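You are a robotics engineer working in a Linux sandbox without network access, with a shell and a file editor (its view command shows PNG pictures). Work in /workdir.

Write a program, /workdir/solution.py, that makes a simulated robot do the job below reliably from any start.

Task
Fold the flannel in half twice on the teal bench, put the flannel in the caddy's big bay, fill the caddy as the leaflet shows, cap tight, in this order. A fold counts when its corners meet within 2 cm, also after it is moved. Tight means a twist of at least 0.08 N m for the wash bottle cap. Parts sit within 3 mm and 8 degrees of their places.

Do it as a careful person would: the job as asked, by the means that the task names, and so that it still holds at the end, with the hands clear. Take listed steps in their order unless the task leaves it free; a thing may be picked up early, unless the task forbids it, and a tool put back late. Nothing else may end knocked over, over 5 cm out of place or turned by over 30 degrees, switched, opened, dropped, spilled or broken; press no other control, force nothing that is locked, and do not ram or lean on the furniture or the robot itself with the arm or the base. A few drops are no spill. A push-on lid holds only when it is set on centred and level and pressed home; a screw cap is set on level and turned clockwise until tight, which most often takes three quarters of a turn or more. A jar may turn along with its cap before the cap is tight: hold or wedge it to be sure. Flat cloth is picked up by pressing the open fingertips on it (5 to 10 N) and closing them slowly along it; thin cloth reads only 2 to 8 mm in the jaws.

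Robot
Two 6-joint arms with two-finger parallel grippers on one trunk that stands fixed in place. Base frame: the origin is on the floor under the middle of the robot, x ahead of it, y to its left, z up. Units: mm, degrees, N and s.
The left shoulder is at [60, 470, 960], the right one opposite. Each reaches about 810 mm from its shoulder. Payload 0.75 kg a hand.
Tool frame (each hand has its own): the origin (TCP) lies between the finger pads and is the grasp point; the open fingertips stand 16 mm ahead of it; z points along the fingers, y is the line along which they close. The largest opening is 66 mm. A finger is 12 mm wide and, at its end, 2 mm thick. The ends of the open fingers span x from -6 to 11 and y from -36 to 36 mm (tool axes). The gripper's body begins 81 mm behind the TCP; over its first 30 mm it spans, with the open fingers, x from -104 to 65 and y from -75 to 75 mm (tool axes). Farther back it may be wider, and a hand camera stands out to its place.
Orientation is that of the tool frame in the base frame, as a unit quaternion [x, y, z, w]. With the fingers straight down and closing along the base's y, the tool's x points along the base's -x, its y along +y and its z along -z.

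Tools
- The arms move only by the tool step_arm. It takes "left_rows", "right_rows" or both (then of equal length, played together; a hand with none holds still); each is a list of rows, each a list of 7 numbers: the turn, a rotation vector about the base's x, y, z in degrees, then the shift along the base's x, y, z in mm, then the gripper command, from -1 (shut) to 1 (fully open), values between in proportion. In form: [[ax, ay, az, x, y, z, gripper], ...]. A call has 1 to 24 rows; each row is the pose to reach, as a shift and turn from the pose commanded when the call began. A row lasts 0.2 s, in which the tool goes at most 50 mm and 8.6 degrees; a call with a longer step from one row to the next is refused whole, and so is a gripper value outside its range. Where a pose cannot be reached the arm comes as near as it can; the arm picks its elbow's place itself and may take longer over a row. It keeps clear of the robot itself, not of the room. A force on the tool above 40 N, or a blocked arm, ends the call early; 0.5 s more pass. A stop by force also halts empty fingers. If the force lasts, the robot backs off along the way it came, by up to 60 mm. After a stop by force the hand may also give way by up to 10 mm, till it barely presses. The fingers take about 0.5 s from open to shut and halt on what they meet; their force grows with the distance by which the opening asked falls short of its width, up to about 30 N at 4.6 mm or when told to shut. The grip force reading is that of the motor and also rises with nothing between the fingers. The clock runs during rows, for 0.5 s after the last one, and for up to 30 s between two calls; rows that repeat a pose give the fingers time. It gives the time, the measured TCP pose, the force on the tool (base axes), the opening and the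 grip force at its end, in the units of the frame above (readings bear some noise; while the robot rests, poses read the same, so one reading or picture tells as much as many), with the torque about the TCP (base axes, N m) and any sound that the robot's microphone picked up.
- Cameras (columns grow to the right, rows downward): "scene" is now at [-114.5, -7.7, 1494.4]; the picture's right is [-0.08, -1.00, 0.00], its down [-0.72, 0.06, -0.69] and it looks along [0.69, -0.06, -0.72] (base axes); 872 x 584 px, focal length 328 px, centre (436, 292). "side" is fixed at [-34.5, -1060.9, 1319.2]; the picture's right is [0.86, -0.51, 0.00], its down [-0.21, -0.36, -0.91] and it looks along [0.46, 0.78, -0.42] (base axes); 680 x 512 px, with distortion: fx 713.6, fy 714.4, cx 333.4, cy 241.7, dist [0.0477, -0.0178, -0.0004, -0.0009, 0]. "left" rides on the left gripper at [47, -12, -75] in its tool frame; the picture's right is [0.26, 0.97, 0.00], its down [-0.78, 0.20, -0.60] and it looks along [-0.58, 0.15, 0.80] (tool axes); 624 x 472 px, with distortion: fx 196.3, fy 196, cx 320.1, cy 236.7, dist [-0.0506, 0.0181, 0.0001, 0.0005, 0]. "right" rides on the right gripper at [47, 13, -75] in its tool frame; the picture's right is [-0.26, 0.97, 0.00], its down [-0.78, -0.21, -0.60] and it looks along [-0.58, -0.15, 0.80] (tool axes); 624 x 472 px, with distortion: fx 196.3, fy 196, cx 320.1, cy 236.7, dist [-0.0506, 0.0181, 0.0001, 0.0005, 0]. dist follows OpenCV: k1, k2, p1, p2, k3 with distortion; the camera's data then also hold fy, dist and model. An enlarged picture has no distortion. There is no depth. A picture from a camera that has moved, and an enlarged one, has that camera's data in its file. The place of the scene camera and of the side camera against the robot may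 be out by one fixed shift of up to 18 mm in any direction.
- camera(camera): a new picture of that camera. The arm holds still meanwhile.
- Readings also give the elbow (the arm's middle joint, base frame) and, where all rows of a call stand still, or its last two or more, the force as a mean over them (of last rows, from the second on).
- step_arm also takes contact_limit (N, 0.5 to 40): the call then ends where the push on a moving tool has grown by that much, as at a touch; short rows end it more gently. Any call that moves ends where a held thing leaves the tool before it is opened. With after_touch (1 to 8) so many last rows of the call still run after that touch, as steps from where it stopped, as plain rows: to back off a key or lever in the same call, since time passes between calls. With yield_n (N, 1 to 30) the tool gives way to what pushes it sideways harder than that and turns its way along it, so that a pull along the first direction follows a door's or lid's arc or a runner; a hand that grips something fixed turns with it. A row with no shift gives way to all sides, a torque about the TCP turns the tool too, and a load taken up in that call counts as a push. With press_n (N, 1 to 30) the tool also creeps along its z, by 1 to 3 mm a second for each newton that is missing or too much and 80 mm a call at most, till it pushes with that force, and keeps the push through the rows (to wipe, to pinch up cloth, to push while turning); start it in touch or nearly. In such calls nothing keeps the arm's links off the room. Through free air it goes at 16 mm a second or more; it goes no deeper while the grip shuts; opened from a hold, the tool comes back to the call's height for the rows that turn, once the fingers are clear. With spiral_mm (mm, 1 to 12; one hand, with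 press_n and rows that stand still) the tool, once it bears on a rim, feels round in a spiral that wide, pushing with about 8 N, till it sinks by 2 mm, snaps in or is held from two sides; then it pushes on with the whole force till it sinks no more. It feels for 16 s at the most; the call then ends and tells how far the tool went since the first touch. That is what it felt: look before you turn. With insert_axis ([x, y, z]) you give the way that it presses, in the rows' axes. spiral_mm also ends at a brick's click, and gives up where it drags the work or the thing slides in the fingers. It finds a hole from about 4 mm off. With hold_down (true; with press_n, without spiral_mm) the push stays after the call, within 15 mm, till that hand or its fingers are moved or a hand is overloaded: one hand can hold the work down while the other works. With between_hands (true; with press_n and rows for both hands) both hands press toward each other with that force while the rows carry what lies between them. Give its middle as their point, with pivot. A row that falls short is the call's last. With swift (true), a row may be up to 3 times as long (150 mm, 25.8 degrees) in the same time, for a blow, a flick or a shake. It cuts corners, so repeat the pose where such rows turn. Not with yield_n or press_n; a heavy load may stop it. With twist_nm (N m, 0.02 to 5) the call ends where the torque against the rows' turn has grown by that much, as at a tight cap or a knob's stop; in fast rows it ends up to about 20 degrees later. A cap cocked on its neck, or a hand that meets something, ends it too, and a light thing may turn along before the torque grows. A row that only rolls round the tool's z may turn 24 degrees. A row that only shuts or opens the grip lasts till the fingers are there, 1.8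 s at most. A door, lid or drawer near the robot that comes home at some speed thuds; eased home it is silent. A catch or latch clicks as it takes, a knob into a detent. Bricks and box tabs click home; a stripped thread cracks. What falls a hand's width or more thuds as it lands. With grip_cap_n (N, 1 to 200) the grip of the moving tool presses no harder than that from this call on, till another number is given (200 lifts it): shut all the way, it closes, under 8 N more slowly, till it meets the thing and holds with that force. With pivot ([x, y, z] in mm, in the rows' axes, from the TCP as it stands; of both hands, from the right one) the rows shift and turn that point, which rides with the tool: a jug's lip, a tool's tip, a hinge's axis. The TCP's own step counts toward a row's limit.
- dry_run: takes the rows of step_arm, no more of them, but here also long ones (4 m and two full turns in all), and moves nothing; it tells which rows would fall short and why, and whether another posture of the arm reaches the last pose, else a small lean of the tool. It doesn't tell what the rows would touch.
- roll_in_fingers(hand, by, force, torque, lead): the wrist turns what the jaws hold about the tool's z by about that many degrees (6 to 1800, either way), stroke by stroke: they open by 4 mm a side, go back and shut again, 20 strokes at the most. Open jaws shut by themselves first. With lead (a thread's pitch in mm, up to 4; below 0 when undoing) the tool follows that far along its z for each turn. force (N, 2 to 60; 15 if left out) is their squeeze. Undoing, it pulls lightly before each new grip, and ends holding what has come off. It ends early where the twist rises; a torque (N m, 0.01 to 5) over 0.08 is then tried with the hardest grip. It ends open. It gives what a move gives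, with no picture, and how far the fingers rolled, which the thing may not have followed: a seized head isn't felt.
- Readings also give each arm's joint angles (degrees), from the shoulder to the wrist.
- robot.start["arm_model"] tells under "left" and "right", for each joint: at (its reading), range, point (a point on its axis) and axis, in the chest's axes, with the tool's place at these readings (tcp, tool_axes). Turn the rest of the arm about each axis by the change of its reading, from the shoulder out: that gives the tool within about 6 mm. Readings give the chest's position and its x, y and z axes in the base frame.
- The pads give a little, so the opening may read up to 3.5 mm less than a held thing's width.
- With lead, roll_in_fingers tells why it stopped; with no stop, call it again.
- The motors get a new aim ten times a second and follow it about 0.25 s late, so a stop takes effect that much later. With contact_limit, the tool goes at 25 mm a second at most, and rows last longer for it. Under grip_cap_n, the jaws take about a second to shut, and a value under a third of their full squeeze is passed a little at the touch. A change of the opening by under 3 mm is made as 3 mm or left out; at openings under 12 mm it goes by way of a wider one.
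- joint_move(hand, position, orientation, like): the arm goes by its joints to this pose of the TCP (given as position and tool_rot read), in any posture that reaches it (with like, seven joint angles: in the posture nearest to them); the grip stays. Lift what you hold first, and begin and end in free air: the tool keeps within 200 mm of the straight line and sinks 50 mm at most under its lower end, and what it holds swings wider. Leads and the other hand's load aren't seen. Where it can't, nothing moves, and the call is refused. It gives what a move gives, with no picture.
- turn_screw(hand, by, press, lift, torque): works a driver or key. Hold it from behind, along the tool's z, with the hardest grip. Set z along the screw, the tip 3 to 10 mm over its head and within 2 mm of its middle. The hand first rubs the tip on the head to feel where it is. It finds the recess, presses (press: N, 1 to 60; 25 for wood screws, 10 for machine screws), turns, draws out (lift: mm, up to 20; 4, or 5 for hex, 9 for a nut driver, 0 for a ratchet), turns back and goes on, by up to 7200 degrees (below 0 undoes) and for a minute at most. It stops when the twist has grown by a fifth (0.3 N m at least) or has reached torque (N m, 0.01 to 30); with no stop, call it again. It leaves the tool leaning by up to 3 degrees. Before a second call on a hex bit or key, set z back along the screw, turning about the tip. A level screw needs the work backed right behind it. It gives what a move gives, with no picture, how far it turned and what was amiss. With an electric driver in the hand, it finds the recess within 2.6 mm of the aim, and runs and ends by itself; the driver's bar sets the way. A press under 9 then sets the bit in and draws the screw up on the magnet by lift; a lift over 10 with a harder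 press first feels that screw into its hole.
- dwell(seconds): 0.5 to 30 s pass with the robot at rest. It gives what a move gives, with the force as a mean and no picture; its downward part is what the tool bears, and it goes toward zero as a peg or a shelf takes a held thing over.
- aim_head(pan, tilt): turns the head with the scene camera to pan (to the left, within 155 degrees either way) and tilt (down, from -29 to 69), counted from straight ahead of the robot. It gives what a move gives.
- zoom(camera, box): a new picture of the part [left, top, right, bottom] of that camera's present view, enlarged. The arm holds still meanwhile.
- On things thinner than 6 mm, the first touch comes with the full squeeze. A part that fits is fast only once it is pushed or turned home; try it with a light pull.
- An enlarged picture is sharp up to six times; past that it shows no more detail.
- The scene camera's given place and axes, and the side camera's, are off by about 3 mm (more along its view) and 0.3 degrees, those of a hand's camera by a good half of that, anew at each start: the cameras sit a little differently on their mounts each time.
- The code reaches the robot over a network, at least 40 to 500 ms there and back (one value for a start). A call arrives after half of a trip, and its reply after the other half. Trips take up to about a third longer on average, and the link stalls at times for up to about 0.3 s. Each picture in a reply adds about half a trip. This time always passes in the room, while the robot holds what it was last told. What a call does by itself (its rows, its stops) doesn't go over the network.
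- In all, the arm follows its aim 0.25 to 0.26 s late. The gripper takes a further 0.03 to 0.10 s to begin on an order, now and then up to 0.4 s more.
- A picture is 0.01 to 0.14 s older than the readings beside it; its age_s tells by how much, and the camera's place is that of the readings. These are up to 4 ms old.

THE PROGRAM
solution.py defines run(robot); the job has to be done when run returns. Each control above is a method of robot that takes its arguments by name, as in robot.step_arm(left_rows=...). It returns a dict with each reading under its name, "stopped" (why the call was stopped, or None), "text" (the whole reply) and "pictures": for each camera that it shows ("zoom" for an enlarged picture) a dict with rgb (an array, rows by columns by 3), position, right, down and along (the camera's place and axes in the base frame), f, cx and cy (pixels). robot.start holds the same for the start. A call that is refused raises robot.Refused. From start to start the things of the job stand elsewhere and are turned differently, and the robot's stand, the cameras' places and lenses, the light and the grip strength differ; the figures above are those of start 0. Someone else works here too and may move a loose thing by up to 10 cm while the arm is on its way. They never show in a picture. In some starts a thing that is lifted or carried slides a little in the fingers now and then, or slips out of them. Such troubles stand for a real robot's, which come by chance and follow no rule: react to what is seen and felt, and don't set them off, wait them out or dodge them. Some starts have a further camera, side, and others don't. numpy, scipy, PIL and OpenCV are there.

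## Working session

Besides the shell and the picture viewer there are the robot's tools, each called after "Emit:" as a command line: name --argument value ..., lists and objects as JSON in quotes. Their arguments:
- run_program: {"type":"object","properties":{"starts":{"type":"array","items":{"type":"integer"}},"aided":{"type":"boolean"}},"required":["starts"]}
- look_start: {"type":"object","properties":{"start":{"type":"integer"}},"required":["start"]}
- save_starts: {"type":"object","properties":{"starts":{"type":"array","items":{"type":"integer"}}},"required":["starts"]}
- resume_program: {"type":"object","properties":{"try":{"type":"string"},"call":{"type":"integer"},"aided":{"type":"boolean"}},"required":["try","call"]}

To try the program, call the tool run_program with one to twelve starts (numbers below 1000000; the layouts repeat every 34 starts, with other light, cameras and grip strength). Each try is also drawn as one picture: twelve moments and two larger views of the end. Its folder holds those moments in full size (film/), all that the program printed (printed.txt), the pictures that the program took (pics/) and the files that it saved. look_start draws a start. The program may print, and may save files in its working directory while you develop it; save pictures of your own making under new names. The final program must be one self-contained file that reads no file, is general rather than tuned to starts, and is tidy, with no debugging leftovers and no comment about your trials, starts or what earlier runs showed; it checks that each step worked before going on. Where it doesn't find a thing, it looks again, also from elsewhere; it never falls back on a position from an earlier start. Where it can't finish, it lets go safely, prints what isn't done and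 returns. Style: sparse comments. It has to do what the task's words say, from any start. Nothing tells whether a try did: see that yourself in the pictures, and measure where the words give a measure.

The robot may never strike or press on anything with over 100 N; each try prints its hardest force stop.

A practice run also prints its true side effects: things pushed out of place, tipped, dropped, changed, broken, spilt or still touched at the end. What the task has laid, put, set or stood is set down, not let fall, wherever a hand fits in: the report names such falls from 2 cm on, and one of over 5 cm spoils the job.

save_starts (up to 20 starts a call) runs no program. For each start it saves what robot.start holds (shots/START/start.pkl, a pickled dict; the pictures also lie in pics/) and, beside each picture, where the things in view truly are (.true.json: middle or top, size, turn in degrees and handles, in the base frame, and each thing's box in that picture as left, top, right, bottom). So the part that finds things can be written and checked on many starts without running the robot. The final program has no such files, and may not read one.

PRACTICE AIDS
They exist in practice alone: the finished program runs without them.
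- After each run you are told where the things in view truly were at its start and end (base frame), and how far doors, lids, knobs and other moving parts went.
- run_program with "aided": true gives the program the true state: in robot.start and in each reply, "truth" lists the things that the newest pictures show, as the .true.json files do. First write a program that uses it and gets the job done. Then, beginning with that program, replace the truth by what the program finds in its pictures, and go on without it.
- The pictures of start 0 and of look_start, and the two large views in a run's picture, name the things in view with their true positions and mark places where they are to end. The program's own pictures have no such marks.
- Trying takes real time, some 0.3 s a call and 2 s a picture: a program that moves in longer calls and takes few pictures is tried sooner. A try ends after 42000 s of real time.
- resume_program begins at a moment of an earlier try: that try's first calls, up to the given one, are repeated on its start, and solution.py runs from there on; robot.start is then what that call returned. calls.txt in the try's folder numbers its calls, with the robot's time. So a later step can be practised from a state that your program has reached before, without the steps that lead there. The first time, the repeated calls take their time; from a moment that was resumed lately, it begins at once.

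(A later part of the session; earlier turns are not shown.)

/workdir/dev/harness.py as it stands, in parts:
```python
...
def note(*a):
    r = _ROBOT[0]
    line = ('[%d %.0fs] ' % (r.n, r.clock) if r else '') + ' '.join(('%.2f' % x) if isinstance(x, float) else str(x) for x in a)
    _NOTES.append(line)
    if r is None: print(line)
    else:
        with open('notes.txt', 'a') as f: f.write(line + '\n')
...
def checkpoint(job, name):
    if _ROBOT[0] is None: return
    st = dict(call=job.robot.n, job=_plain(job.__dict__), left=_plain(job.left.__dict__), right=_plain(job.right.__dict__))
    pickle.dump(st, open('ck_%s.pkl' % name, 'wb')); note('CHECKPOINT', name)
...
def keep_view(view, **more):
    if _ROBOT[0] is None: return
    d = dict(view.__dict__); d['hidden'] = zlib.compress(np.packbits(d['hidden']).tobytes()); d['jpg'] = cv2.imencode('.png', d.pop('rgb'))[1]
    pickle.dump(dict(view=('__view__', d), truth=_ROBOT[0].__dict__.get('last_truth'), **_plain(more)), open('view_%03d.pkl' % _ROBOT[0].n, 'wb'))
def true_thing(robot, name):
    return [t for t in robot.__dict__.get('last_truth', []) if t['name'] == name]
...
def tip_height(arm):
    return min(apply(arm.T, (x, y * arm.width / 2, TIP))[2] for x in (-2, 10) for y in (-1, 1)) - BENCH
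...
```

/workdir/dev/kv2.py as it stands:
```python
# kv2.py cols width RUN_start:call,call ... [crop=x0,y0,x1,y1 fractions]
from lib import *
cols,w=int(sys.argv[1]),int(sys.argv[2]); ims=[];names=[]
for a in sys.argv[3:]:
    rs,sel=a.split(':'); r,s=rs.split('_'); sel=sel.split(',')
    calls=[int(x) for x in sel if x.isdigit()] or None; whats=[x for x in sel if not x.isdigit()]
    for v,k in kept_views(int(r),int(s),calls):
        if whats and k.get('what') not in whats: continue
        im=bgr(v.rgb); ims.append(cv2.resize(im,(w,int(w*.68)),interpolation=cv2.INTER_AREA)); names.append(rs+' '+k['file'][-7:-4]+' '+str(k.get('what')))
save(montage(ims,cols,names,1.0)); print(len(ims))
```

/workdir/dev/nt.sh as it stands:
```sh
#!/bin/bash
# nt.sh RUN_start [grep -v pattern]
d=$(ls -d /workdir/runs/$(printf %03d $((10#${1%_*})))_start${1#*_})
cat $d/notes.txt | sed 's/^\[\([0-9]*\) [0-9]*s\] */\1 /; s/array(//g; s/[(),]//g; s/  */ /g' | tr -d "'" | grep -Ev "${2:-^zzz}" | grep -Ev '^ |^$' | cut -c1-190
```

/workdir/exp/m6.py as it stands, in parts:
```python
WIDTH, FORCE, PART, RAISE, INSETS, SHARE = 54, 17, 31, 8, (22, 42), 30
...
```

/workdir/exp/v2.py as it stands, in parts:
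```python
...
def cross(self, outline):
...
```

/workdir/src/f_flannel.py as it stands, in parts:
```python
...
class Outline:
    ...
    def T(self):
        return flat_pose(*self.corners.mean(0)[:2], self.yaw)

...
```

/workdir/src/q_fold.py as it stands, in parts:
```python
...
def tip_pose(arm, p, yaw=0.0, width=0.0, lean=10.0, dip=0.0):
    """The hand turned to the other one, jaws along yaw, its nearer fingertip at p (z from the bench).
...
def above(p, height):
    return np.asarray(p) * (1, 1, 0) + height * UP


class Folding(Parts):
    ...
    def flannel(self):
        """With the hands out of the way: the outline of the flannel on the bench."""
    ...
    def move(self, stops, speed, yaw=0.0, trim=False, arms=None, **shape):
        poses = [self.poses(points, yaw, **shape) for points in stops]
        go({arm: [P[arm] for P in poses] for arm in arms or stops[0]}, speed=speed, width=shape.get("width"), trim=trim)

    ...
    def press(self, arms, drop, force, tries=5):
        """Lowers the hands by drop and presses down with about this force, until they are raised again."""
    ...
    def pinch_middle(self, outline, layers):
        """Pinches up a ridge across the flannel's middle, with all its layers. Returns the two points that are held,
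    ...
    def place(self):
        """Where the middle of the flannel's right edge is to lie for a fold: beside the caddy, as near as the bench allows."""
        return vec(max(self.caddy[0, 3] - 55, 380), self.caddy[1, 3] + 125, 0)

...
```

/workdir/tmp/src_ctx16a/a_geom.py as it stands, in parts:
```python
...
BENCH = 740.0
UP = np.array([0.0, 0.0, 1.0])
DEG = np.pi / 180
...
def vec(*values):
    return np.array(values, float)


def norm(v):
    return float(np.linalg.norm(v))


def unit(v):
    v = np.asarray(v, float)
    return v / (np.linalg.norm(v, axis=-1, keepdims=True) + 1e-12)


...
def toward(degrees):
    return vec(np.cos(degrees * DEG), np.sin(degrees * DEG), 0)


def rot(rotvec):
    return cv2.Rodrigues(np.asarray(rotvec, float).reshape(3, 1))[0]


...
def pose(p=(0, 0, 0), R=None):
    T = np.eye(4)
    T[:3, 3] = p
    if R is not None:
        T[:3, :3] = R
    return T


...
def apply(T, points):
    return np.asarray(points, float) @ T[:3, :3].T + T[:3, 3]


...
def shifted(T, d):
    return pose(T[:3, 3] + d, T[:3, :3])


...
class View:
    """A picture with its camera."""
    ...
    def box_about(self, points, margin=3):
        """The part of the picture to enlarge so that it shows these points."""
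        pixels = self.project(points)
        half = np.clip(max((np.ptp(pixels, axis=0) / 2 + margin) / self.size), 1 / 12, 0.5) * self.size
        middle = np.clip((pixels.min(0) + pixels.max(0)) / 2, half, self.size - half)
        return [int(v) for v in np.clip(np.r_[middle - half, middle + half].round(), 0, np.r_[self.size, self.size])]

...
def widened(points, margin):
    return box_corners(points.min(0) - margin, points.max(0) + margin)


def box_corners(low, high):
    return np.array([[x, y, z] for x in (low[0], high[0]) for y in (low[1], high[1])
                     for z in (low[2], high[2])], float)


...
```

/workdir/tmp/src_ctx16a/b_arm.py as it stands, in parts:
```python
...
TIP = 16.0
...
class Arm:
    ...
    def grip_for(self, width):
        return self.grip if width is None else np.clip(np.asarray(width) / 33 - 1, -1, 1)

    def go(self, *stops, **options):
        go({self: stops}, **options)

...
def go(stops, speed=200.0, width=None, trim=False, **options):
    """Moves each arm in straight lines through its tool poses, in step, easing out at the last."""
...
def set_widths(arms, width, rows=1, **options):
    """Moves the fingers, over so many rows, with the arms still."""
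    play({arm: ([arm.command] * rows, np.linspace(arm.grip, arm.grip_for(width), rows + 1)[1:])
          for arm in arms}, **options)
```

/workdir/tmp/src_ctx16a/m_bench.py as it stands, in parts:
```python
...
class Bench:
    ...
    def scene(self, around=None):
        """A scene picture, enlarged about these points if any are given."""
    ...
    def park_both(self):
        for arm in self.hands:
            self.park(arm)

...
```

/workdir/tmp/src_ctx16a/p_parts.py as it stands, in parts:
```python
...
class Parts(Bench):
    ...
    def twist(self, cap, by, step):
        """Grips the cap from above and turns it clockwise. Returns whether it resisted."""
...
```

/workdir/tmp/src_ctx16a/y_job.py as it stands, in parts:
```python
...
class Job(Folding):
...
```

```bash
cd /workdir && cat src/b_arm.py src/f_flannel.py src/y_job.py src/z_main.py
```

```text
# ---------------------------------------------------------------- arms

JOINTS = [0, 1, 3, 4, 5, 6]
LINKS, REACH = 606.0, 597.0
WRIST = 200.0
TIP = 16.0
OPEN = 66.0
STIFFNESS = vec(250e3, 500e3, 400e3, 60e3, 150e3, 20e3)
# Unknowns of an arm: joint zeros, foot shift and turn, camera mount shift and turn, sag.
DOUBT = np.r_[[2 * DEG] * 6, 11, 11, 5, [0.35 * DEG] * 3, [0.5] * 3, [0.25 * DEG] * 3, [0.3 * DEG] * 2]


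class Arm:
    """One arm, moved in the bench's frame. It learns how its readings differ from where it truly is."""

    def __init__(self, robot, side):
        self.robot, self.side, self.reply = robot, side, robot.start
        model = robot.start["arm_model"][side]
        chest = np.array(robot.start["chest position"], float)
        self.home = np.radians(model["at"])[JOINTS]
        self.limits = np.radians(model["range"])[JOINTS]
        self.limits[2, 0] = 19 * DEG
        self.points = np.array(model["point"], float)[JOINTS] + chest
        self.axes = unit(np.array(model["axis"], float)[JOINTS])
        self.tool = pose(np.array(model["tcp"]) + chest, square_up(np.array(model["tool_axes"]).T))
        self.shoulder = self.points[1]
        self.error = np.zeros(len(DOUBT))
        self.error_cov = np.diag(DOUBT ** 2)
        self.sightings = []
        self.grip = 1.0
        self.take(robot.start)
        self.wide = View(robot.start["pictures"][side])
        self.mounts, self.lenses = [inv(self.read) @ self.wide.told], []
        self.lens = self.mounts[0]
        self.find_fingers(self.wide)
        self.rest()

    def _chain(self, q):
        R, t = np.eye(3), np.zeros(3)
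        points, axes = np.zeros((6, 3)), np.zeros((6, 3))
        for j in range(6):
            points[j], axes[j] = R @ self.points[j] + t, R @ self.axes[j]
            turn = rot(axes[j] * (q[j] - self.home[j]))
            R, t = turn @ R, turn @ (t - points[j]) + points[j]
        T = pose(t, R) @ self.tool
        return T, np.r_[np.cross(axes, T[:3, 3] - points).T, axes.T], points

    def _true(self, q, error=None):
        e = self.error if error is None else error
        T, J, points = self._chain(q)
        out = [norm((points[4] - points[j])[:2]) / 500 for j in (1, 2)]
        T, J, _ = self._chain(q + e[:6] + np.r_[0, e[18:20] * out, 0, 0, 0])
        foot = pose(self.shoulder + e[6:9], rot(e[9:12])) @ pose(-self.shoulder)
        return foot @ T, J

    def _solve(self, T, q, forward):
        """The joint angles, on from q, that come nearest to this pose."""
        (low, high), tried = self.limits.T, []
        for _ in range(30):
            now, J = forward(q)[:2]
            miss = gap(T, now) * vec(1, 1, 1, 200, 200, 200)
            tried.append((norm(miss), q))
            if norm(miss) < 0.01:
                break
            J = J * vec(1, 1, 1, 200, 200, 200)[:, None]
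            for _ in range(3):
                step = np.linalg.solve(J.T @ J + 4 * np.eye(6), J.T @ miss)
                blocked = (q <= low) & (step < 0) | (q >= high) & (step > 0)
                if not blocked.any():
                    break
                J[:, blocked] = 0
            q = np.clip(q + step * 0.4 / max(np.abs(step).max(), 0.4), low, high)
        return min(tried, key=lambda pair: pair[0])[1]

    def take(self, reply):
        self.reply = reply
        x, y, z, w = unit(self.value("tool_rot"))
        R = rot(unit(vec(x, y, z)) * 2 * np.arctan2(norm(vec(x, y, z)), w))
        self.read = pose(self.value("position"), R)
        self.q = self._solve(self.read, np.radians(self.value("joint angles"))[JOINTS], self._chain)

    def value(self, name):
        return np.array(self.reply[f"{self.side}_{name}"], float)

    @property
    def T(self):
        return self._true(self.q)[0] @ inv(self._chain(self.q)[0]) @ self.read

    @property
    def facing(self):
        return facing_of(self.aim)

    @property
    def roll(self):
        return wrap(self.facing - self.bearing(self.aim[:3, 3]))

    @property
    def width(self):
        return float(self.value("width"))

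    def stretch(self, T):
        """How far beyond reach this tool pose lies (negative: within). Low down, the shoulder's range shortens it."""
        to = apply(T, (0, 0, -WRIST)) - self.shoulder - self.error[6:9]
        kink = 77.2 * DEG - self.limits[1, 1] - self.error[1] - np.arcsin(to[2] / norm(to))
        return norm(to) - min(REACH, LINKS * np.cos(max(kink, 0)))

    def bend(self, T):
        """By how many degrees the wrist is bent in this tool pose: in all, and downward."""
        to = apply(T, (0, 0, -WRIST)) - self.shoulder
        rise = np.arcsin(to[2] / norm(to)) - np.arccos(min(norm(to) / LINKS, 1))
        along, under = (T[:3, 2] @ (toward(heading(to)) * np.cos(a) + UP * np.sin(a)) for a in (rise, rise - np.pi / 2))
        return np.degrees(np.arccos(along)), np.degrees(np.arctan2(under, along))

    def bearing(self, p):
        return heading(np.asarray(p)[:2] - self.shoulder[:2])

    # Seeing

    def _camera(self, q, error):
        return self._true(q, error)[0] @ self.lens @ pose(error[12:15], rot(error[15:18]))

    def _camera_slopes(self, q):
        T = self._camera(q, self.error)
        return T, np.stack([gap(self._camera(q, self.error + d), T) / d.sum()
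                            for d in np.diag(DOUBT * 0.01)], 1)

    def camera_cov(self):
        H = self._camera_slopes(self.q)[1]
        return H @ self.error_cov @ H.T + spread(0.5, 0.15)

    def placed(self, view):
        view.tool = self.T
        view.T = view.tool @ self.lens @ pose(self.error[12:15], rot(self.error[15:18]))
        return view

    def look(self, around=None):
        """A picture from the hand, enlarged about these points if any are given."""
        if around is None:
            picture = self.robot.camera(camera=self.side)["pictures"][self.side]
        else:
            box = self.placed(copy.copy(self.wide)).box_about(around)
            picture = self.robot.zoom(camera=self.side, box=box)["pictures"]["zoom"]
        view = View(picture)
        self.mounts = self.mounts[-30:] + [inv(self.read) @ view.told]
        self.read = view.told @ inv(mean_pose(self.mounts))
        self.q = self._solve(self.read, self.q, self._chain)
        self.placed(view)
        for side in (-1, 1):
            for part in FINGER:
                view.hide(apply(view.tool, (part + vec(0, self.width / 2, 0)) * vec(1, side, 1)))
        return view

    def find_fingers(self, view):
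        lens = fit_fingers(view, mean_pose(self.mounts), self.width)
        if lens is not None:
            self.lenses.append(lens)
            self.lens = mean_pose(self.lenses)

    def learn(self, camera, cov):
        """Takes in that the camera, at the present joint readings, truly stands at this pose."""
        self.sightings.append((self.q.copy(), camera, np.linalg.inv(cov + spread(0.3, 0.08))))
        for _ in range(3):
            A, b = np.diag(DOUBT ** -2), -self.error / DOUBT ** 2
            for q, seen, weight in self.sightings:
                T, H = self._camera_slopes(q)
                miss = gap(seen, T)
                weight = weight / (1 + (miss @ weight @ miss / 60 if _ else 0))
                A, b = A + H.T @ weight @ H, b + H.T @ weight @ miss
            self.error_cov = np.linalg.inv(A)
            self.error = self.error + self.error_cov @ b
        self.aim = self._true(self.goal)[0]

    # Moving

    def _lead(self, q):
        """How far each joint's command has to lead it: by its sag, by its friction on the side it moves to,
        and by what it gives under the tool's downward push."""
        T, J, points = self._chain(q)
        out = norm(((T[:3, 3] + points[4]) / 2 - self.shoulder)[:2])
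        low = vec(-0.32, 0.1 - 0.0042 * out, -0.92, -0.04, -0.17, -0.2)
        high = vec(0.3, 0.28 - 0.0014 * out, -0.14, 0.08, 0.12, 0.25)
        return ((high + low) + self.trend * (high - low)) / 2 * DEG + self.bias - self.push * J[2] / STIFFNESS

    def rest(self):
        """Takes the arm to be held just where it is, as it is after a stop."""
        self.trend, self.bias, self.push, self.adrift = np.zeros(6), np.zeros(6), 0.0, True
        self.command, self.aim, self.goal = self._chain(self.q + self._lead(self.q))[0], self.T, self.q

    def sync(self):
        """In free air: sets the commanded pose outright, if a stop has left it unknown, and bends a straight elbow."""
        if not self.adrift:
            return
        self.rest()
        T = self.commands([self.raised(self.aim, -99)])[0]
        half = rotvec_of(T[:3, :3]) / 2
        quaternion = np.r_[unit(half) * np.sin(norm(half)), np.cos(norm(half))]
        try:
            self.take(self.robot.joint_move(hand=self.side, position=T[:3, 3].tolist(), orientation=quaternion.tolist(),
                                             like=self.value("joint angles").tolist()))
        except self.robot.Refused:
            return self.rest()
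        self.command, self.aim, self.goal, self.adrift = T, self.T, self.q, False

    def commands(self, path, trim=False):
        """The commands that take the tool along these poses. With trim, the last move's miss is made up for."""
        q, commands = self.q, []
        if path[-1][2, 3] > self.aim[2, 3] + 8:
            self.push = 0.0
        for T in path:
            goal = self._solve(T, q, self._true)
            trend = np.clip(self.trend + (goal - q) / (0.08 * DEG), -1, 1)
            if trim and not commands:
                gain = np.where(trend * self.trend > 0, 1.0, 0.55) * vec(0.7, 0.7, 0.65, 0.45, 0.45, 0.45)
                self.bias = np.clip(self.bias + gain * (self.goal - q), -1.5 * DEG, 1.5 * DEG)
            self.bias = self.bias * np.exp(-np.abs(goal - q).max() / (40 * DEG))
            q, self.trend = goal, trend
            commands.append(self.holding(q))
        self.aim, self.goal = path[-1], q
        return commands

    def holding(self, q):
        aim = q + self._lead(q)
        aim[2] = max(aim[2], 15 * DEG)
        return self._chain(aim)[0]

    def follow(self, path, width=None, trim=False, **options):
        """Plays tool poses, one a row."""
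        play({self: (self.commands(path, trim), self.grip_for(width))}, **options)

    def grip_for(self, width):
        return self.grip if width is None else np.clip(np.asarray(width) / 33 - 1, -1, 1)

    def go(self, *stops, **options):
        go({self: stops}, **options)

    def raised(self, T, height):
        """T lifted to at least this height over the bench, and drawn in if it has to be."""
        T = shifted(T, UP * max(BENCH + height - T[2, 3], 0))
        while self.stretch(T) > 0:
            T = shifted(T, -2 * toward(self.bearing(T[:3, 3])))
        return T

    def arc(self, start, end, step=130.0):
        """Poses from start to end on an arc about the shoulder, so as to stay within reach and not wind the wrist up."""
        def unswung(T):
            way = self.bearing(T[:3, 3])
            turn = rot(UP * -way * DEG)
            roll = wrap(facing_of(T) - way)
            return vec(way, roll), pose(turn @ (T[:3, 3] - self.shoulder), rot(UP * -roll * DEG) @ turn @ T[:3, :3])

        (a, A), (b, B) = unswung(start), unswung(end)
        count = int(max(norm(end[:3, 3] - start[:3, 3]), 3 * abs(b - a)[1], 200 * norm(gap(B, A)[3:])) / step) + 1
        poses = []
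        for s in np.linspace(0, 1, count + 1):
            (way, roll), T = (a + (b - a) * s) * DEG, nudged(A, gap(B, A) * s)
            poses.append(self.raised(pose(self.shoulder + rot(UP * way) @ T[:3, 3], rot(UP * (way + roll)) @ T[:3, :3]), -99))
        return poses[:-1] + [end]

    def swing(self, T, speed=230.0, **options):
        self.go(*self.arc(self.aim, T)[1:], speed=speed, **options)

    def settle(self, T, point=(0, 0, 0), within=0.8, depth=1.2, turn=1.0, tries=6):
        """Corrects the pose until this point of the tool lies so near to where T would have it."""
        for left in range(tries, -1, -1):
            now = self.T
            miss, twist = apply(T, point) - apply(now, point), gap(T, now)[3:]
            near = norm(miss[:2]) <= within and abs(miss[2]) <= depth and norm(twist) <= turn * DEG
            note('   settle', miss, twist / DEG)  #dev
            if near or not left:
                return near
            R = rot(twist * np.clip(2 * norm(twist) / (turn * DEG) - 1, 0, 1)) @ now[:3, :3]
            miss[2] *= np.clip(2 * abs(miss[2]) / depth - 1, 0, 1)
            goal = pose(apply(now, point) + miss - R @ np.asarray(point, float), R)
            self.follow([goal], trim=True)

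    def set_width(self, width, rows=1, **options):
        set_widths([self], width, rows, **options)


def play(moves, **options):
    """Sends commanded poses and grips, the same number for each arm."""
    arms = list(moves)
    count = len(moves[arms[0]][0])
    rows = {arm: [] for arm in arms}
    last = {arm: arm.command for arm in arms}
    for k in range(count):
        steps = {arm: gap(moves[arm][0][k], last[arm]) for arm in arms}
        parts = int(max(max(norm(d[:3]) / 49, norm(d[3:]) / (8.4 * DEG)) for d in steps.values())) + 1
        for arm in arms:
            grip = np.broadcast_to(moves[arm][1], count)[k]
            rows[arm] += [(nudged(last[arm], steps[arm] * (i + 1) / parts), grip) for i in range(parts)]
            last[arm] = moves[arm][0][k]
    for first in range(0, len(rows[arms[0]]), 24):
        call = {}
        for arm in arms:
            batch = [(gap(T, arm.command), grip) for T, grip in rows[arm][first:first + 24]]
            call[f"{arm.side}_rows"] = [[float(v) for v in (*np.degrees(d[3:]), *d[:3], grip)] for d, grip in batch]
        reply = arms[0].robot.step_arm(**call, **options)
        stop = reply["stopped"] or next((name for name in reply if "out of reach" in name), None)
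        for arm in arms:
            arm.take(reply)
            arm.command, arm.grip = rows[arm][first:first + 24][-1]
            if norm(gap(arm.command, arm.read) * vec(1, 1, 1, 200, 200, 200)) > 70:
                stop = stop or f"the {arm.side} hand did not get there"
        if stop:
            for arm in arms:
                arm.rest()
            raise Stopped(stop)


def go(stops, speed=200.0, width=None, trim=False, **options):
    """Moves each arm in straight lines through its tool poses, in step, easing out at the last."""
    paths = {arm: [arm.aim] for arm in stops}
    legs = list(zip(*stops.values()))
    for leg in legs:
        steps = {arm: gap(T, paths[arm][-1]) for arm, T in zip(stops, leg)}
        shift, turn = (max(norm(d[part]) for d in steps.values()) for part in (slice(3), slice(3, 6)))
        count = int(max(shift / (0.2 * speed), turn / (min(7.5, speed / 15) * DEG))) + 1
        shares = np.arange(1, count + 1) / count
        if leg is legs[-1] and max(shift, 200 * turn) / count > 10:
            shares = np.r_[shares[:-1], 1 - 0.4 / count, 1 - 0.12 / count, 1 - 0.02 / count, 1]
        for arm, path in paths.items():
            path += [nudged(path[-1], steps[arm] * s) for s in shares]
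    play({arm: (arm.commands(path[1:], trim), arm.grip_for(width)) for arm, path in paths.items()}, **options)


def set_widths(arms, width, rows=1, **options):
    """Moves the fingers, over so many rows, with the arms still."""
    play({arm: ([arm.command] * rows, np.linspace(arm.grip, arm.grip_for(width), rows + 1)[1:])
          for arm in arms}, **options)
# ---------------------------------------------------------------- seeing the flannel

HALF = 151.5
SQUARE = np.array([[-1, 1, 0], [-1, -1, 0], [1, -1, 0], [1, 1, 0]], float)


def redness(view):
    way, strength, _ = tones(view)
    return strength * np.cos(way * DEG)


def flannel_points(view, low, high, height, least=0.45, step=1.0):
    """The points of the bench's plan that the flannel covers within these bounds."""
    plan = Plan(low, high, step)
    red, valid = plan.warp(view, BENCH + height, redness(view))
    labels, count = ndimage.label(closed(ndimage.binary_opening((red > least) & valid), 7 / step))
    sizes = np.bincount(labels.ravel())[1:]
    points = plan.xy[labels == sizes.argmax() + 1] if count else np.zeros((0, 2))
    return np.c_[points, np.full(len(points), BENCH)]


class Outline:
    """The flannel's outline: its pose, half sizes, and corners from near left round by near right."""

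    def __init__(self, points):
        middle, size, turn = cv2.minAreaRect(points[:, :2].astype(np.float32))
        local = apply(inv(flat_pose(*middle, wrap(turn, 90))), points)
        self.points, self.half = points, np.ptp(local, axis=0) / 2
        self.corners = points[(local @ SQUARE.T).argmax(0)]

    @property
    def yaw(self):
        near_left, near_right, far_right, far_left = self.corners
        return heading(far_left + far_right - near_left - near_right + np.cross(near_left + far_left - near_right - far_right, UP))

    @property
    def T(self):
        return flat_pose(*self.corners.mean(0)[:2], self.yaw)

    def measures(self, short, long, within):
        return np.abs(2 * np.sort(self.half[:2]) - (short, long)).max() < within

    def complete(self):
        """Makes up, from the other three, a corner of the open flannel whose tip is hidden."""
        excess = self.corners.T @ (1, -1, 1, -1)
        for k in (0, 2):
            if excess @ unit(self.corners[k - 2] - self.corners[k]) > 3:
                self.corners[k] -= excess


def line_near(view, guess, ahead, within):
    """Where a cream line that runs square to ahead passes near guess; None if none shows."""
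    steps = np.arange(-within - 8, within + 8.1, 0.5)
    pixels = view.project(guess + steps[:, None, None] * ahead + np.arange(-12, 13)[:, None] * np.cross(UP, ahead))
    red = np.ma.masked_array(view.pick(redness(view), pixels), ~view.sees(pixels, 1))
    profile = np.ma.median(np.ma.masked_less(red, 0.1), 1)
    dips = ndimage.gaussian_filter1d((np.ma.median(profile) - profile).filled(0), 4) * (np.abs(steps) <= within)
    near = (dips > dips.max() / 2) & (np.abs(steps - steps[dips.argmax()]) < 8)
    return guess + ahead * steps[near].mean() if dips.max() > 0.12 else None
# ---------------------------------------------------------------- the job

class Job(Folding):
    def steps(self):
        return [("make out the bench", self.get_ready), ("fold the flannel twice", self.fold_twice),
                ("put it in the big bay", self.stow), ("fill the caddy", self.fill), ("screw the cap on tight", self.cap_bottle)]

    def attempt(self, step):
        """Runs a step. Returns what kept it from working, if anything did."""
        try:
            step()
        except (Trouble, self.robot.Refused, ValueError, np.linalg.LinAlgError) as trouble:
            note('TROUBLE', traceback.format_exc())  #dev
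            return trouble
        return None

    def do(self, steps):
        for k, (_, step) in enumerate(steps):
            for _ in range(3):
                trouble = self.attempt(step)
                if not trouble:
                    break
                self.stand_back()
            else:
                print(f"Not done: {'; '.join(name for name, _ in steps[k:])} ({trouble})")
                return
        self.stand_back()

    def stand_back(self):
        for step in (self.unload, self.let_be, self.park_both):
            self.attempt(step)
def run(robot):
    job = Job(robot)
    job.do(job.steps())
```

```bash
cd /workdir && cat build.py && ls tmp/src_ctx14 && diff -rq src tmp/src_ctx14; cd dev; ./nt.sh 127_24 'settle|press|line|tips' | tail -30; ./nt.sh 128_24 'settle|press|line|tips' | tail -30
```

```text
#!/usr/bin/env python3
"""build.py final | build.py exp/x.py [checkpoint.pkl]"""
import sys, glob, re, base64, zlib, pickle
parts = [open(f).read().rstrip('\n') for f in sorted(glob.glob('/workdir/src/[a-y]_*.py'))]
if sys.argv[1] == 'final':
    text = '\n\n\n'.join(parts + [open('/workdir/src/z_main.py').read()])
    text = '\n'.join(l for l in text.split('\n') if not l.rstrip().endswith('#dev'))
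else:
    state = ''
    if len(sys.argv) > 2:
        raw = open(sys.argv[2], 'rb').read(); state = base64.b64encode(zlib.compress(raw)).decode()
        print('resume at call', pickle.loads(raw)['call'])
    text = '\n\n\n'.join(parts + [open('/workdir/dev/harness.py').read(), 'STATE = %r' % state, open(sys.argv[1]).read()])
compile(text, 'solution.py', 'exec')
open('/workdir/solution.py', 'w').write(text); print(len(text.split('\n')), 'lines')
a_geom.py
b_arm.py
c_fit.py
d_shapes.py
e_room.py
f_flannel.py
m_bench.py
p_parts.py
q_fold.py
y_job.py
z_main.py
Files src/f_flannel.py and tmp/src_ctx14/f_flannel.py differ
Files src/q_fold.py and tmp/src_ctx14/q_fold.py differ
108 hung25 B-2-7-5 C-18-11-7 D-18-4-2 top174 max22 w 3.7 2.8
110 half25 B4-8-5 C-9-13-4 D-15-9-5 top89 max19 w 3.4 2.8
112 down25 B3-7-4 C-6-13-4 D-13-9-5 top47 max17 w 3.4 2.8
115 hung0 B-3-7-6 C-27-11-8 D-291-2 top175 max30 w 3.4 2.8
117 half0 B4-7-3 C-15-16-2 D-23-10-3 top89 max27 w 3.4 2.8
119 down0 B2-6-4 C-7-16-3 D-15-10-4 top49 max18 w 3.7 2.8
122 hung25 B-3-8-7 C-18-11-9 D-20-3-4 top176 max23 w 3.4 2.8
124 half25 B4-7-5 C-7-12-5 D-14-8-6 top88 max18 w 3.4 2.8
126 down25 B3-7-3 C-5-12-4 D-12-8-5 top45 max15 w 3.4 2.8
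127 END wall 152.77 cpu 1.27
88 TRUE flannel [[532 225 3] [231 197 2] [229 194 1] [530 213 1]] top 14.00 AB 12 DC 4 max 305
100 TRUE gathered [[519 224 3] [247 201 2] [245 199 1] [517 213 1]] top 25.00 AB 11 DC 3 max 275
101 raised [np.float640.7 np.float641.1] [-4 -4]
103 TRUE pinched [[519 224 3] [246 197 2] [245 196 1] [516 214 1]] top 28.00 AB 11 DC 2 max 275
104 ridge left 6.50 [-45.0 47.0]
105 ridge right 2.80 [None 42.0]
106 gather outer 13+15 inner 14+16 [h1.8 w6.5 h2.0 w2.8]
108 lifted B-4-1-3 C-21-13-4 D-21-105 top185 max25 w 6.5 2.8
108 CHECKPOINT hung2
111 away B-15-92 C-20-141 D-15-94 top33 max24 w 6.5 2.8
115 toward B1-3-3 C-1-16-3 D-29-4-3 top46 max30 w 3.1 3.1
122 laid B2-4-3 C-1-17-3 D-29-4-3 top45 max31 w 30.1 30.1
122 CHECKPOINT fold2
122 END wall 151.63 cpu 1.74
```

```bash
cd /workdir && cp -r src tmp/src_ctx18 && sed -i "s#glob.glob('/workdir/src/\[a-y\]_\*.py')#glob.glob(SRC + '/[a-y]_*.py')#; s#open('/workdir/src/z_main.py')#open(SRC + '/z_main.py')#; s#^import sys, glob, re, base64, zlib, pickle#import sys, glob, re, base64, zlib, pickle, os\nSRC = os.environ.get('SRC', '/workdir/src')#" build.py && SRC=/workdir/tmp/src_ctx14 ./build.py final && python3 -m pyflakes solution.py 2>/dev/null | head; grep -n "note(\|checkpoint(\|keep_view(" solution.py | head; cd dev; python3 kv2.py 3 520 127_24:108,110,112,122,124,126 128_24:108,111,115
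```

```text
2181 lines
9
```

View /workdir/tmp/a.png

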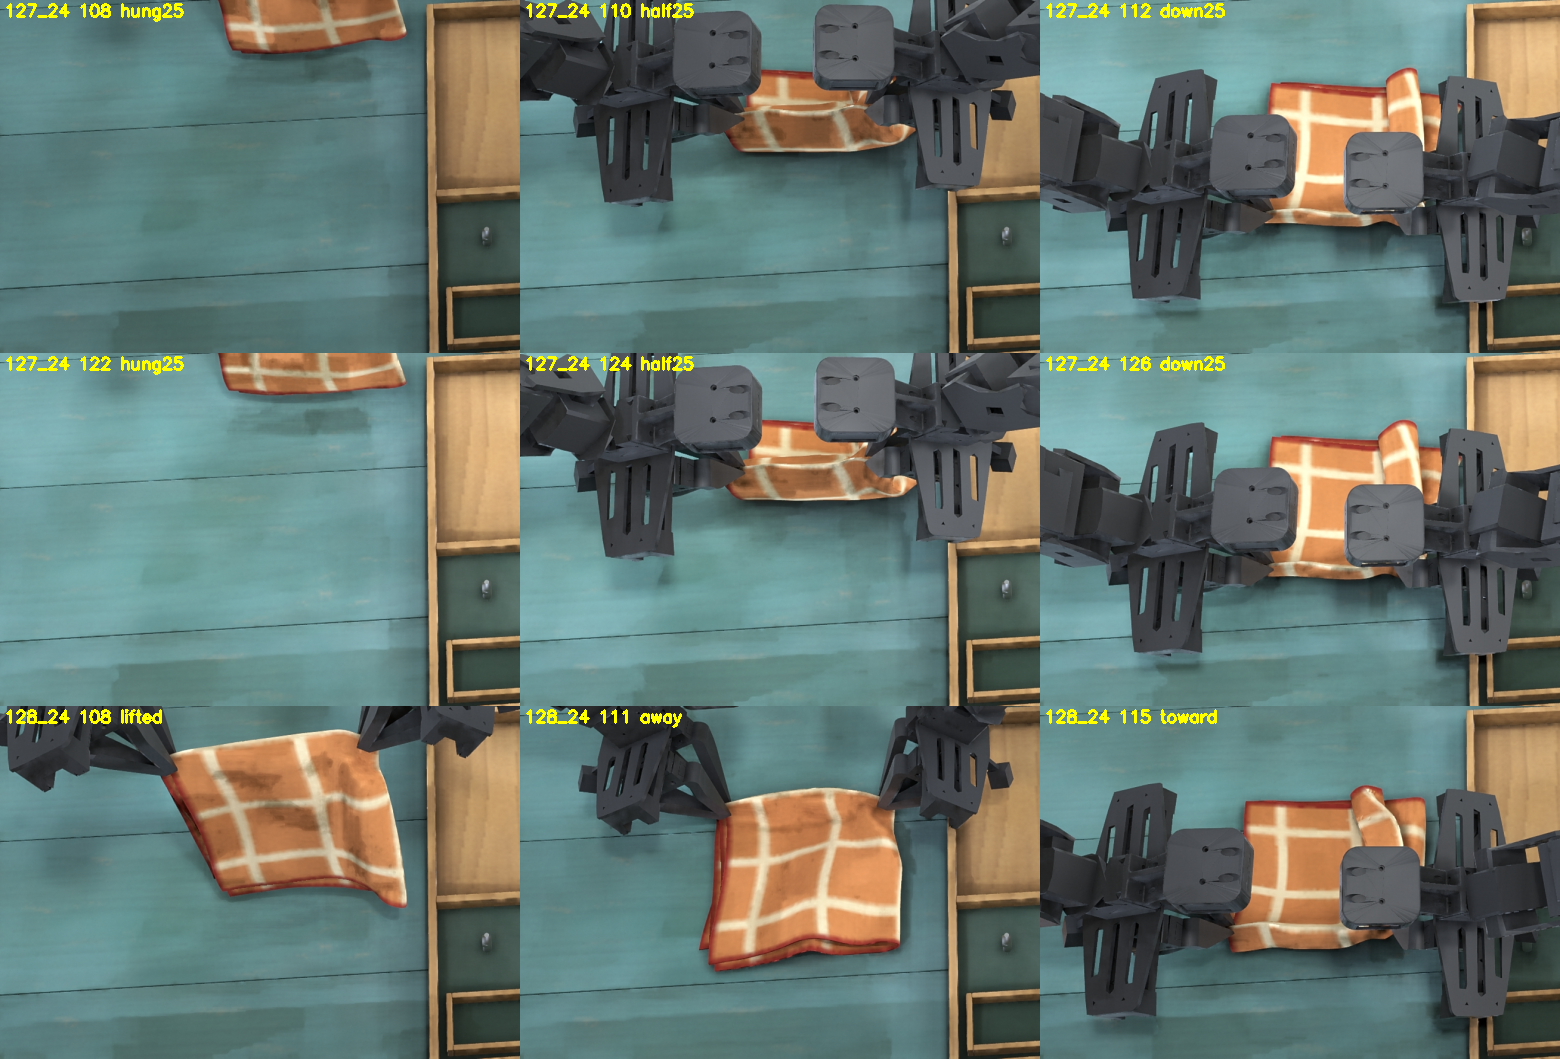

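Emit:
run_program --starts '[200]'

```text
start 200: the program ran to its end; ended at 744 s after 399 calls; force stops 0; side effects: none; picture: runs/131_start200/film.png
truly, at the start (base frame, mm): flannel middle [443.0, 256.0, 741.0], its own corners [[252.0, 368.0, 741.0], [329.0, 76.0, 741.0], [624.0, 148.0, 741.0], [547.0, 440.0, 743.0]], 100% lying open; teal bench top [570.0, 30.0, 740.0], turned -90.0 degrees; caddy's big bay top [501.0, -120.0, 748.0], turned -90.0 degrees; velvet record brush middle [661.0, -369.0, 758.0], turned -31.0 degrees; record wash bottle middle [372.0, -451.0, 780.0], turned -60.0 degrees; record weight middle [388.0, -341.0, 758.0], turned 41.0 degrees; spindle adapter middle [523.0, -446.0, 749.0], turned -149.0 degrees; spindle adapter middle [617.0, -278.0, 749.0], turned 58.0 degrees; stylus brush middle [275.0, -323.0, 760.0], turned -61.0 degrees; wash bottle cap middle [372.0, -264.0, 749.0], turned 17.0 degrees; brush stand middle [545.0, -285.0, 749.0], turned -180.0 degrees; record care caddy middle [435.0, -120.0, 761.0], turned -90.0 degrees
truly, at the end (base frame, mm): flannel middle [507.0, -90.0, 754.0], its own corners [[586.0, -25.0, 750.0], [576.0, -24.0, 752.0], [579.0, -27.0, 762.0], [581.0, -25.0, 749.0]], 25% lying open; teal bench top [570.0, 30.0, 740.0], turned -90.0 degrees; caddy's big bay top [502.0, -120.0, 748.0], turned -90.0 degrees; velvet record brush middle [306.0, -83.0, 772.0], turned 90.0 degrees; record wash bottle middle [308.0, -184.0, 794.0], turned 0.0 degrees; record weight middle [367.0, -59.0, 772.0], turned 85.0 degrees; spindle adapter middle [368.0, -123.0, 781.0], turned -104.0 degrees; spindle adapter middle [367.0, -123.0, 763.0], turned 43.0 degrees;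 stylus brush middle [373.0, -183.0, 774.0], turned -47.0 degrees; wash bottle cap middle [308.0, -184.0, 829.0], turned 2.0 degrees; brush stand middle [545.0, -285.0, 749.0], turned -180.0 degrees; record care caddy middle [435.0, -120.0, 761.0], turned -90.0 degrees
```

```bash
cd /workdir
cat > exp/k_base.py <<'E'
def corners_now(job, keep=None):
    view = job.scene(box_corners(job.place + vec(-90, 0, BENCH), job.place + vec(200, 180, BENCH + 60)))
    if keep: keep_view(view, what=keep)
    f = true_thing(job.robot, 'flannel'); job.top = f[0]['top_z'] - BENCH
    return np.array(f[0]['own_corners']) + job.off - UP * BENCH
def say(*a):
    note(*a); print(*a)
def rel(job, what, yaw=0, base=0):
    P = corners_now(job, what); Q = P @ rot(UP * yaw * DEG); f = lambda v: '(%d,%d,%d)' % tuple(np.round(v))
    say(what, *[n + f(Q[k] - Q[base]) for n, k in zip('ABCD', (0, 3, 2, 1)) if k != base], 'top%.0f max%.0f' % (job.top, np.linalg.norm(P[:, None] - P[None], axis=2).max()), 'w', *['%.1f' % a.width for a in job.hands])
def side_view(job, p, r=120):
    try:
        wide = View(job.robot.camera(camera='side')['pictures']['side'])
        keep_view(View(job.robot.zoom(camera='side', box=wide.box_about(widened(p[None], r)))['pictures']['zoom']), what='side')
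    except job.robot.Refused: pass
RAISE = 1
def gather(self, arms, force, width=0):
    for _ in range(4):
        try:
            set_widths(arms, width, int((arms[0].width - width) / 8) + 1); break
        except Stopped:
            if max(arm.width for arm in arms) < width + 5: break
            for arm in arms: arm.grip = arm.grip_for(arm.width)
            self.press(arms, 0, force)
    if width:
        for arm in arms: arm.push = 0.0
        go({arm: [shifted(arm.T, UP * RAISE)] for arm in arms}, speed=30)
    for _ in range(2):
        with suppress(Stopped):
            return set_widths(arms, 0, int(arms[0].width / 8) + 1)
Job.gather = gather
def hang(self):
    outline = self.flannel(); P0 = corners_now(self)
    points = self.pinch_middle(outline, 2)
    d = corners_now(self) - P0; ahead = toward(outline.yaw)
    say('gather', (d @ ahead).round(), ['h%.1f w%.1f' % (tip_height(a), a.width) for a in self.hands])
    self.move([{arm: above(p, height) for arm, p in points.items()} for height in (60, 160)], 80, outline.yaw)
    rel(self, 'lifted', outline.yaw); checkpoint(self, 'hung2')
class Lay:
    def __init__(s, job, x, twist=(0, 0), wider=0):
        s.job, s.x, s.y, s.twist = job, x, job.place[1] + 32, twist
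        tips = {a: apply(a.aim, (4, 0, TIP)) for a in job.hands}
        s.apart = norm(tips[job.left] - tips[job.right]) + wider
    def poses(s, out, height, dip, width=0):
        job = s.job; R = tip_pose(job.right, vec(s.x + out, s.y, height), 0, lean=38, dip=dip)
        lean = np.degrees(np.arcsin(R[1, 2]))
        L = tip_pose(job.left, vec(s.x + out, s.y + s.apart, height), 0, lean=max(64 - lean, 20), dip=dip)
        def twisted(T, by):
            tip, up = apply(T, (4, 0, TIP)), unit(np.cross(T[:3, 1], (0, 1, 0))); up = up * np.sign(up[2])
            return pose(tip, rot(up * by * DEG)) @ pose(-tip) @ T
        return {job.left: twisted(L, s.twist[0]), job.right: twisted(R, s.twist[1])}
    def mv(s, stops, speed=80, width=None):
        poses = [s.poses(*k) for k in stops]
        go({arm: [P[arm] for P in poses] for arm in s.job.hands}, speed=speed, width=width)
    def lay(s, dip, what, end=10, base=1):
        s.mv([(170, 162, dip * .6)])
        s.mv([(165, 143, dip * .7), (110, 118, dip * .8), (55, 70, dip), (16, end + 14, dip), (0, end, dip)]); rel(s.job, what, base=base)
    def lift(s, dip):
        s.mv([(30, 60, dip), (90, 130, dip * .8), (150, 162, dip * .6)])
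    def release(s, dip, end=10, base=1):
        s.mv([(-4, end + 12, dip)], 40, width=28)
        s.mv([(-20, 45, dip), (-15, 80, dip * .6)], 60); s.job.park_both(); rel(s.job, 'laid', base=base); checkpoint(s.job, 'fold2')
E
cat > /tmp/v.py <<'E'
RAISE = 5
def experiment(self):
    INSETS[2] = (16, 14)
    hang(self)
    L = Lay(self, 385, (0, -25))
    L.mv([(120, 165, 15)]); side_view(self, vec(500, L.y + 50, BENCH + 90))
    L.lay(40, 'tw25', 13); side_view(self, vec(450, L.y + 50, BENCH + 30))
    L.release(40, 13)
E
cat exp/k_base.py /tmp/v.py > exp/k1.py && ./build.py exp/k1.py runs/123_start24/ck_placed2.pkl
```

```text
resume at call 87
2277 lines
```

Emit:
resume_program --try "123_start24" --call 87

```text
start 24: the program ran to its end; ended at 163 s after 2 calls; force stops 0; side effects: none; picture: runs/132_start24/film.png
truly, at the start (base frame, mm): flannel middle [406.0, 283.0, 741.0], its own corners [[210.0, 385.0, 741.0], [301.0, 98.0, 741.0], [592.0, 184.0, 741.0], [501.0, 472.0, 743.0]], 100% lying open; teal bench top [520.0, 80.0, 740.0], turned -90.0 degrees; caddy's big bay top [451.0, -70.0, 748.0], turned -90.0 degrees; velvet record brush middle [486.0, -302.0, 758.0], turned -178.0 degrees; record wash bottle middle [569.0, -226.0, 780.0], turned 74.0 degrees; record weight middle [655.0, -370.0, 758.0], turned -44.0 degrees; spindle adapter middle [381.0, -317.0, 749.0], turned 168.0 degrees; spindle adapter middle [318.0, -422.0, 749.0], turned -52.0 degrees; stylus brush middle [253.0, -250.0, 760.0], turned -116.0 degrees; wash bottle cap middle [305.0, -262.0, 749.0], turned 152.0 degrees; record care caddy middle [385.0, -70.0, 761.0], turned -90.0 degrees; leaflet middle [716.0, 76.0, 873.0], turned -98.0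 degrees; brush stand middle [495.0, -235.0, 749.0], turned 180.0 degrees
truly, at the end (base frame, mm): flannel middle [380.0, 130.0, 742.0], its own corners [[529.0, 219.0, 743.0], [228.0, 191.0, 742.0], [226.0, 188.0, 741.0], [527.0, 207.0, 741.0]], 52% lying open; teal bench top [520.0, 80.0, 740.0], turned -90.0 degrees; caddy's big bay top [451.0, -70.0, 748.0], turned -90.0 degrees; velvet record brush middle [486.0, -302.0, 758.0], turned -178.0 degrees; record wash bottle middle [569.0, -226.0, 780.0], turned 74.0 degrees; record weight middle [655.0, -370.0, 758.0], turned -44.0 degrees; spindle adapter middle [381.0, -317.0, 749.0], turned 168.0 degrees; spindle adapter middle [318.0, -422.0, 749.0], turned -52.0 degrees; stylus brush middle [253.0, -250.0, 760.0], turned -116.0 degrees; wash bottle cap middle [305.0, -262.0, 749.0], turned 152.0 degrees; brush stand middle [495.0, -235.0, 749.0], turned 180.0 degrees
g(job.robot, 'flannel'); job.top = f[0]['top_z'] - BENCH
                                                    ~^^^
IndexError: list index out of range
```

Emit:
resume_program --try "123_start24" --call 87 --aided true

```text
start 24: the program ran to its end; ended at 213 s after 35 calls; force stops 0; side effects: none; picture: runs/133_start24/film.png
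truly, at the start (base frame, mm): flannel middle [406.0, 283.0, 741.0], its own corners [[210.0, 385.0, 741.0], [301.0, 98.0, 741.0], [592.0, 184.0, 741.0], [501.0, 472.0, 743.0]], 100% lying open; teal bench top [520.0, 80.0, 740.0], turned -90.0 degrees; caddy's big bay top [451.0, -70.0, 748.0], turned -90.0 degrees; velvet record brush middle [486.0, -302.0, 758.0], turned -178.0 degrees; record wash bottle middle [569.0, -226.0, 780.0], turned 74.0 degrees; record weight middle [655.0, -370.0, 758.0], turned -44.0 degrees; spindle adapter middle [381.0, -317.0, 749.0], turned 168.0 degrees; spindle adapter middle [318.0, -422.0, 749.0], turned -52.0 degrees; stylus brush middle [253.0, -250.0, 760.0], turned -116.0 degrees; wash bottle cap middle [305.0, -262.0, 749.0], turned 152.0 degrees; record care caddy middle [385.0, -70.0, 761.0], turned -90.0 degrees; leaflet middle [716.0, 76.0, 873.0], turned -98.0 degrees; brush stand middle [495.0, -235.0, 749.0], turned 180.0 degrees
truly, at the end (base frame, mm): flannel middle [446.0, 143.0, 745.0], its own corners [[525.0, 222.0, 744.0], [501.0, 219.0, 741.0], [523.0, 203.0, 741.0], [526.0, 211.0, 742.0]], 28% lying open; teal bench top [520.0, 80.0, 740.0], turned -90.0 degrees; caddy's big bay top [451.0, -70.0, 748.0], turned -90.0 degrees; velvet record brush middle [486.0, -302.0, 758.0], turned -178.0 degrees; record wash bottle middle [569.0, -226.0, 780.0], turned 74.0 degrees; record weight middle [655.0, -370.0, 758.0], turned -44.0 degrees; spindle adapter middle [381.0, -317.0, 749.0], turned 168.0 degrees; spindle adapter middle [318.0, -422.0, 749.0], turned -52.0 degrees; stylus brush middle [253.0, -250.0, 760.0], turned -116.0 degrees; wash bottle cap middle [305.0, -262.0, 749.0], turned 152.0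 degrees; brush stand middle [495.0, -235.0, 749.0], turned 180.0 degrees
gather [-16.  14.  15. -16.] ['h4.7 w3.7', 'h6.0 w3.1']
lifted B(-4,-12,-3) C(-13,-20,-5) D(-16,-11,4) top179 max24 w 3.7 3.1
tw25 A(24,3,3) B(25,-8,1) C(22,-16,0) top47 max27 w 3.7 3.1
laid A(24,3,3) B(25,-8,1) C(22,-16,0) top28 max27 w 27.6 27.9
```

```bash
cd /workdir/dev && python3 kv2.py 3 520 133_24:lifted,side,tw25,laid
```

```text
5
```

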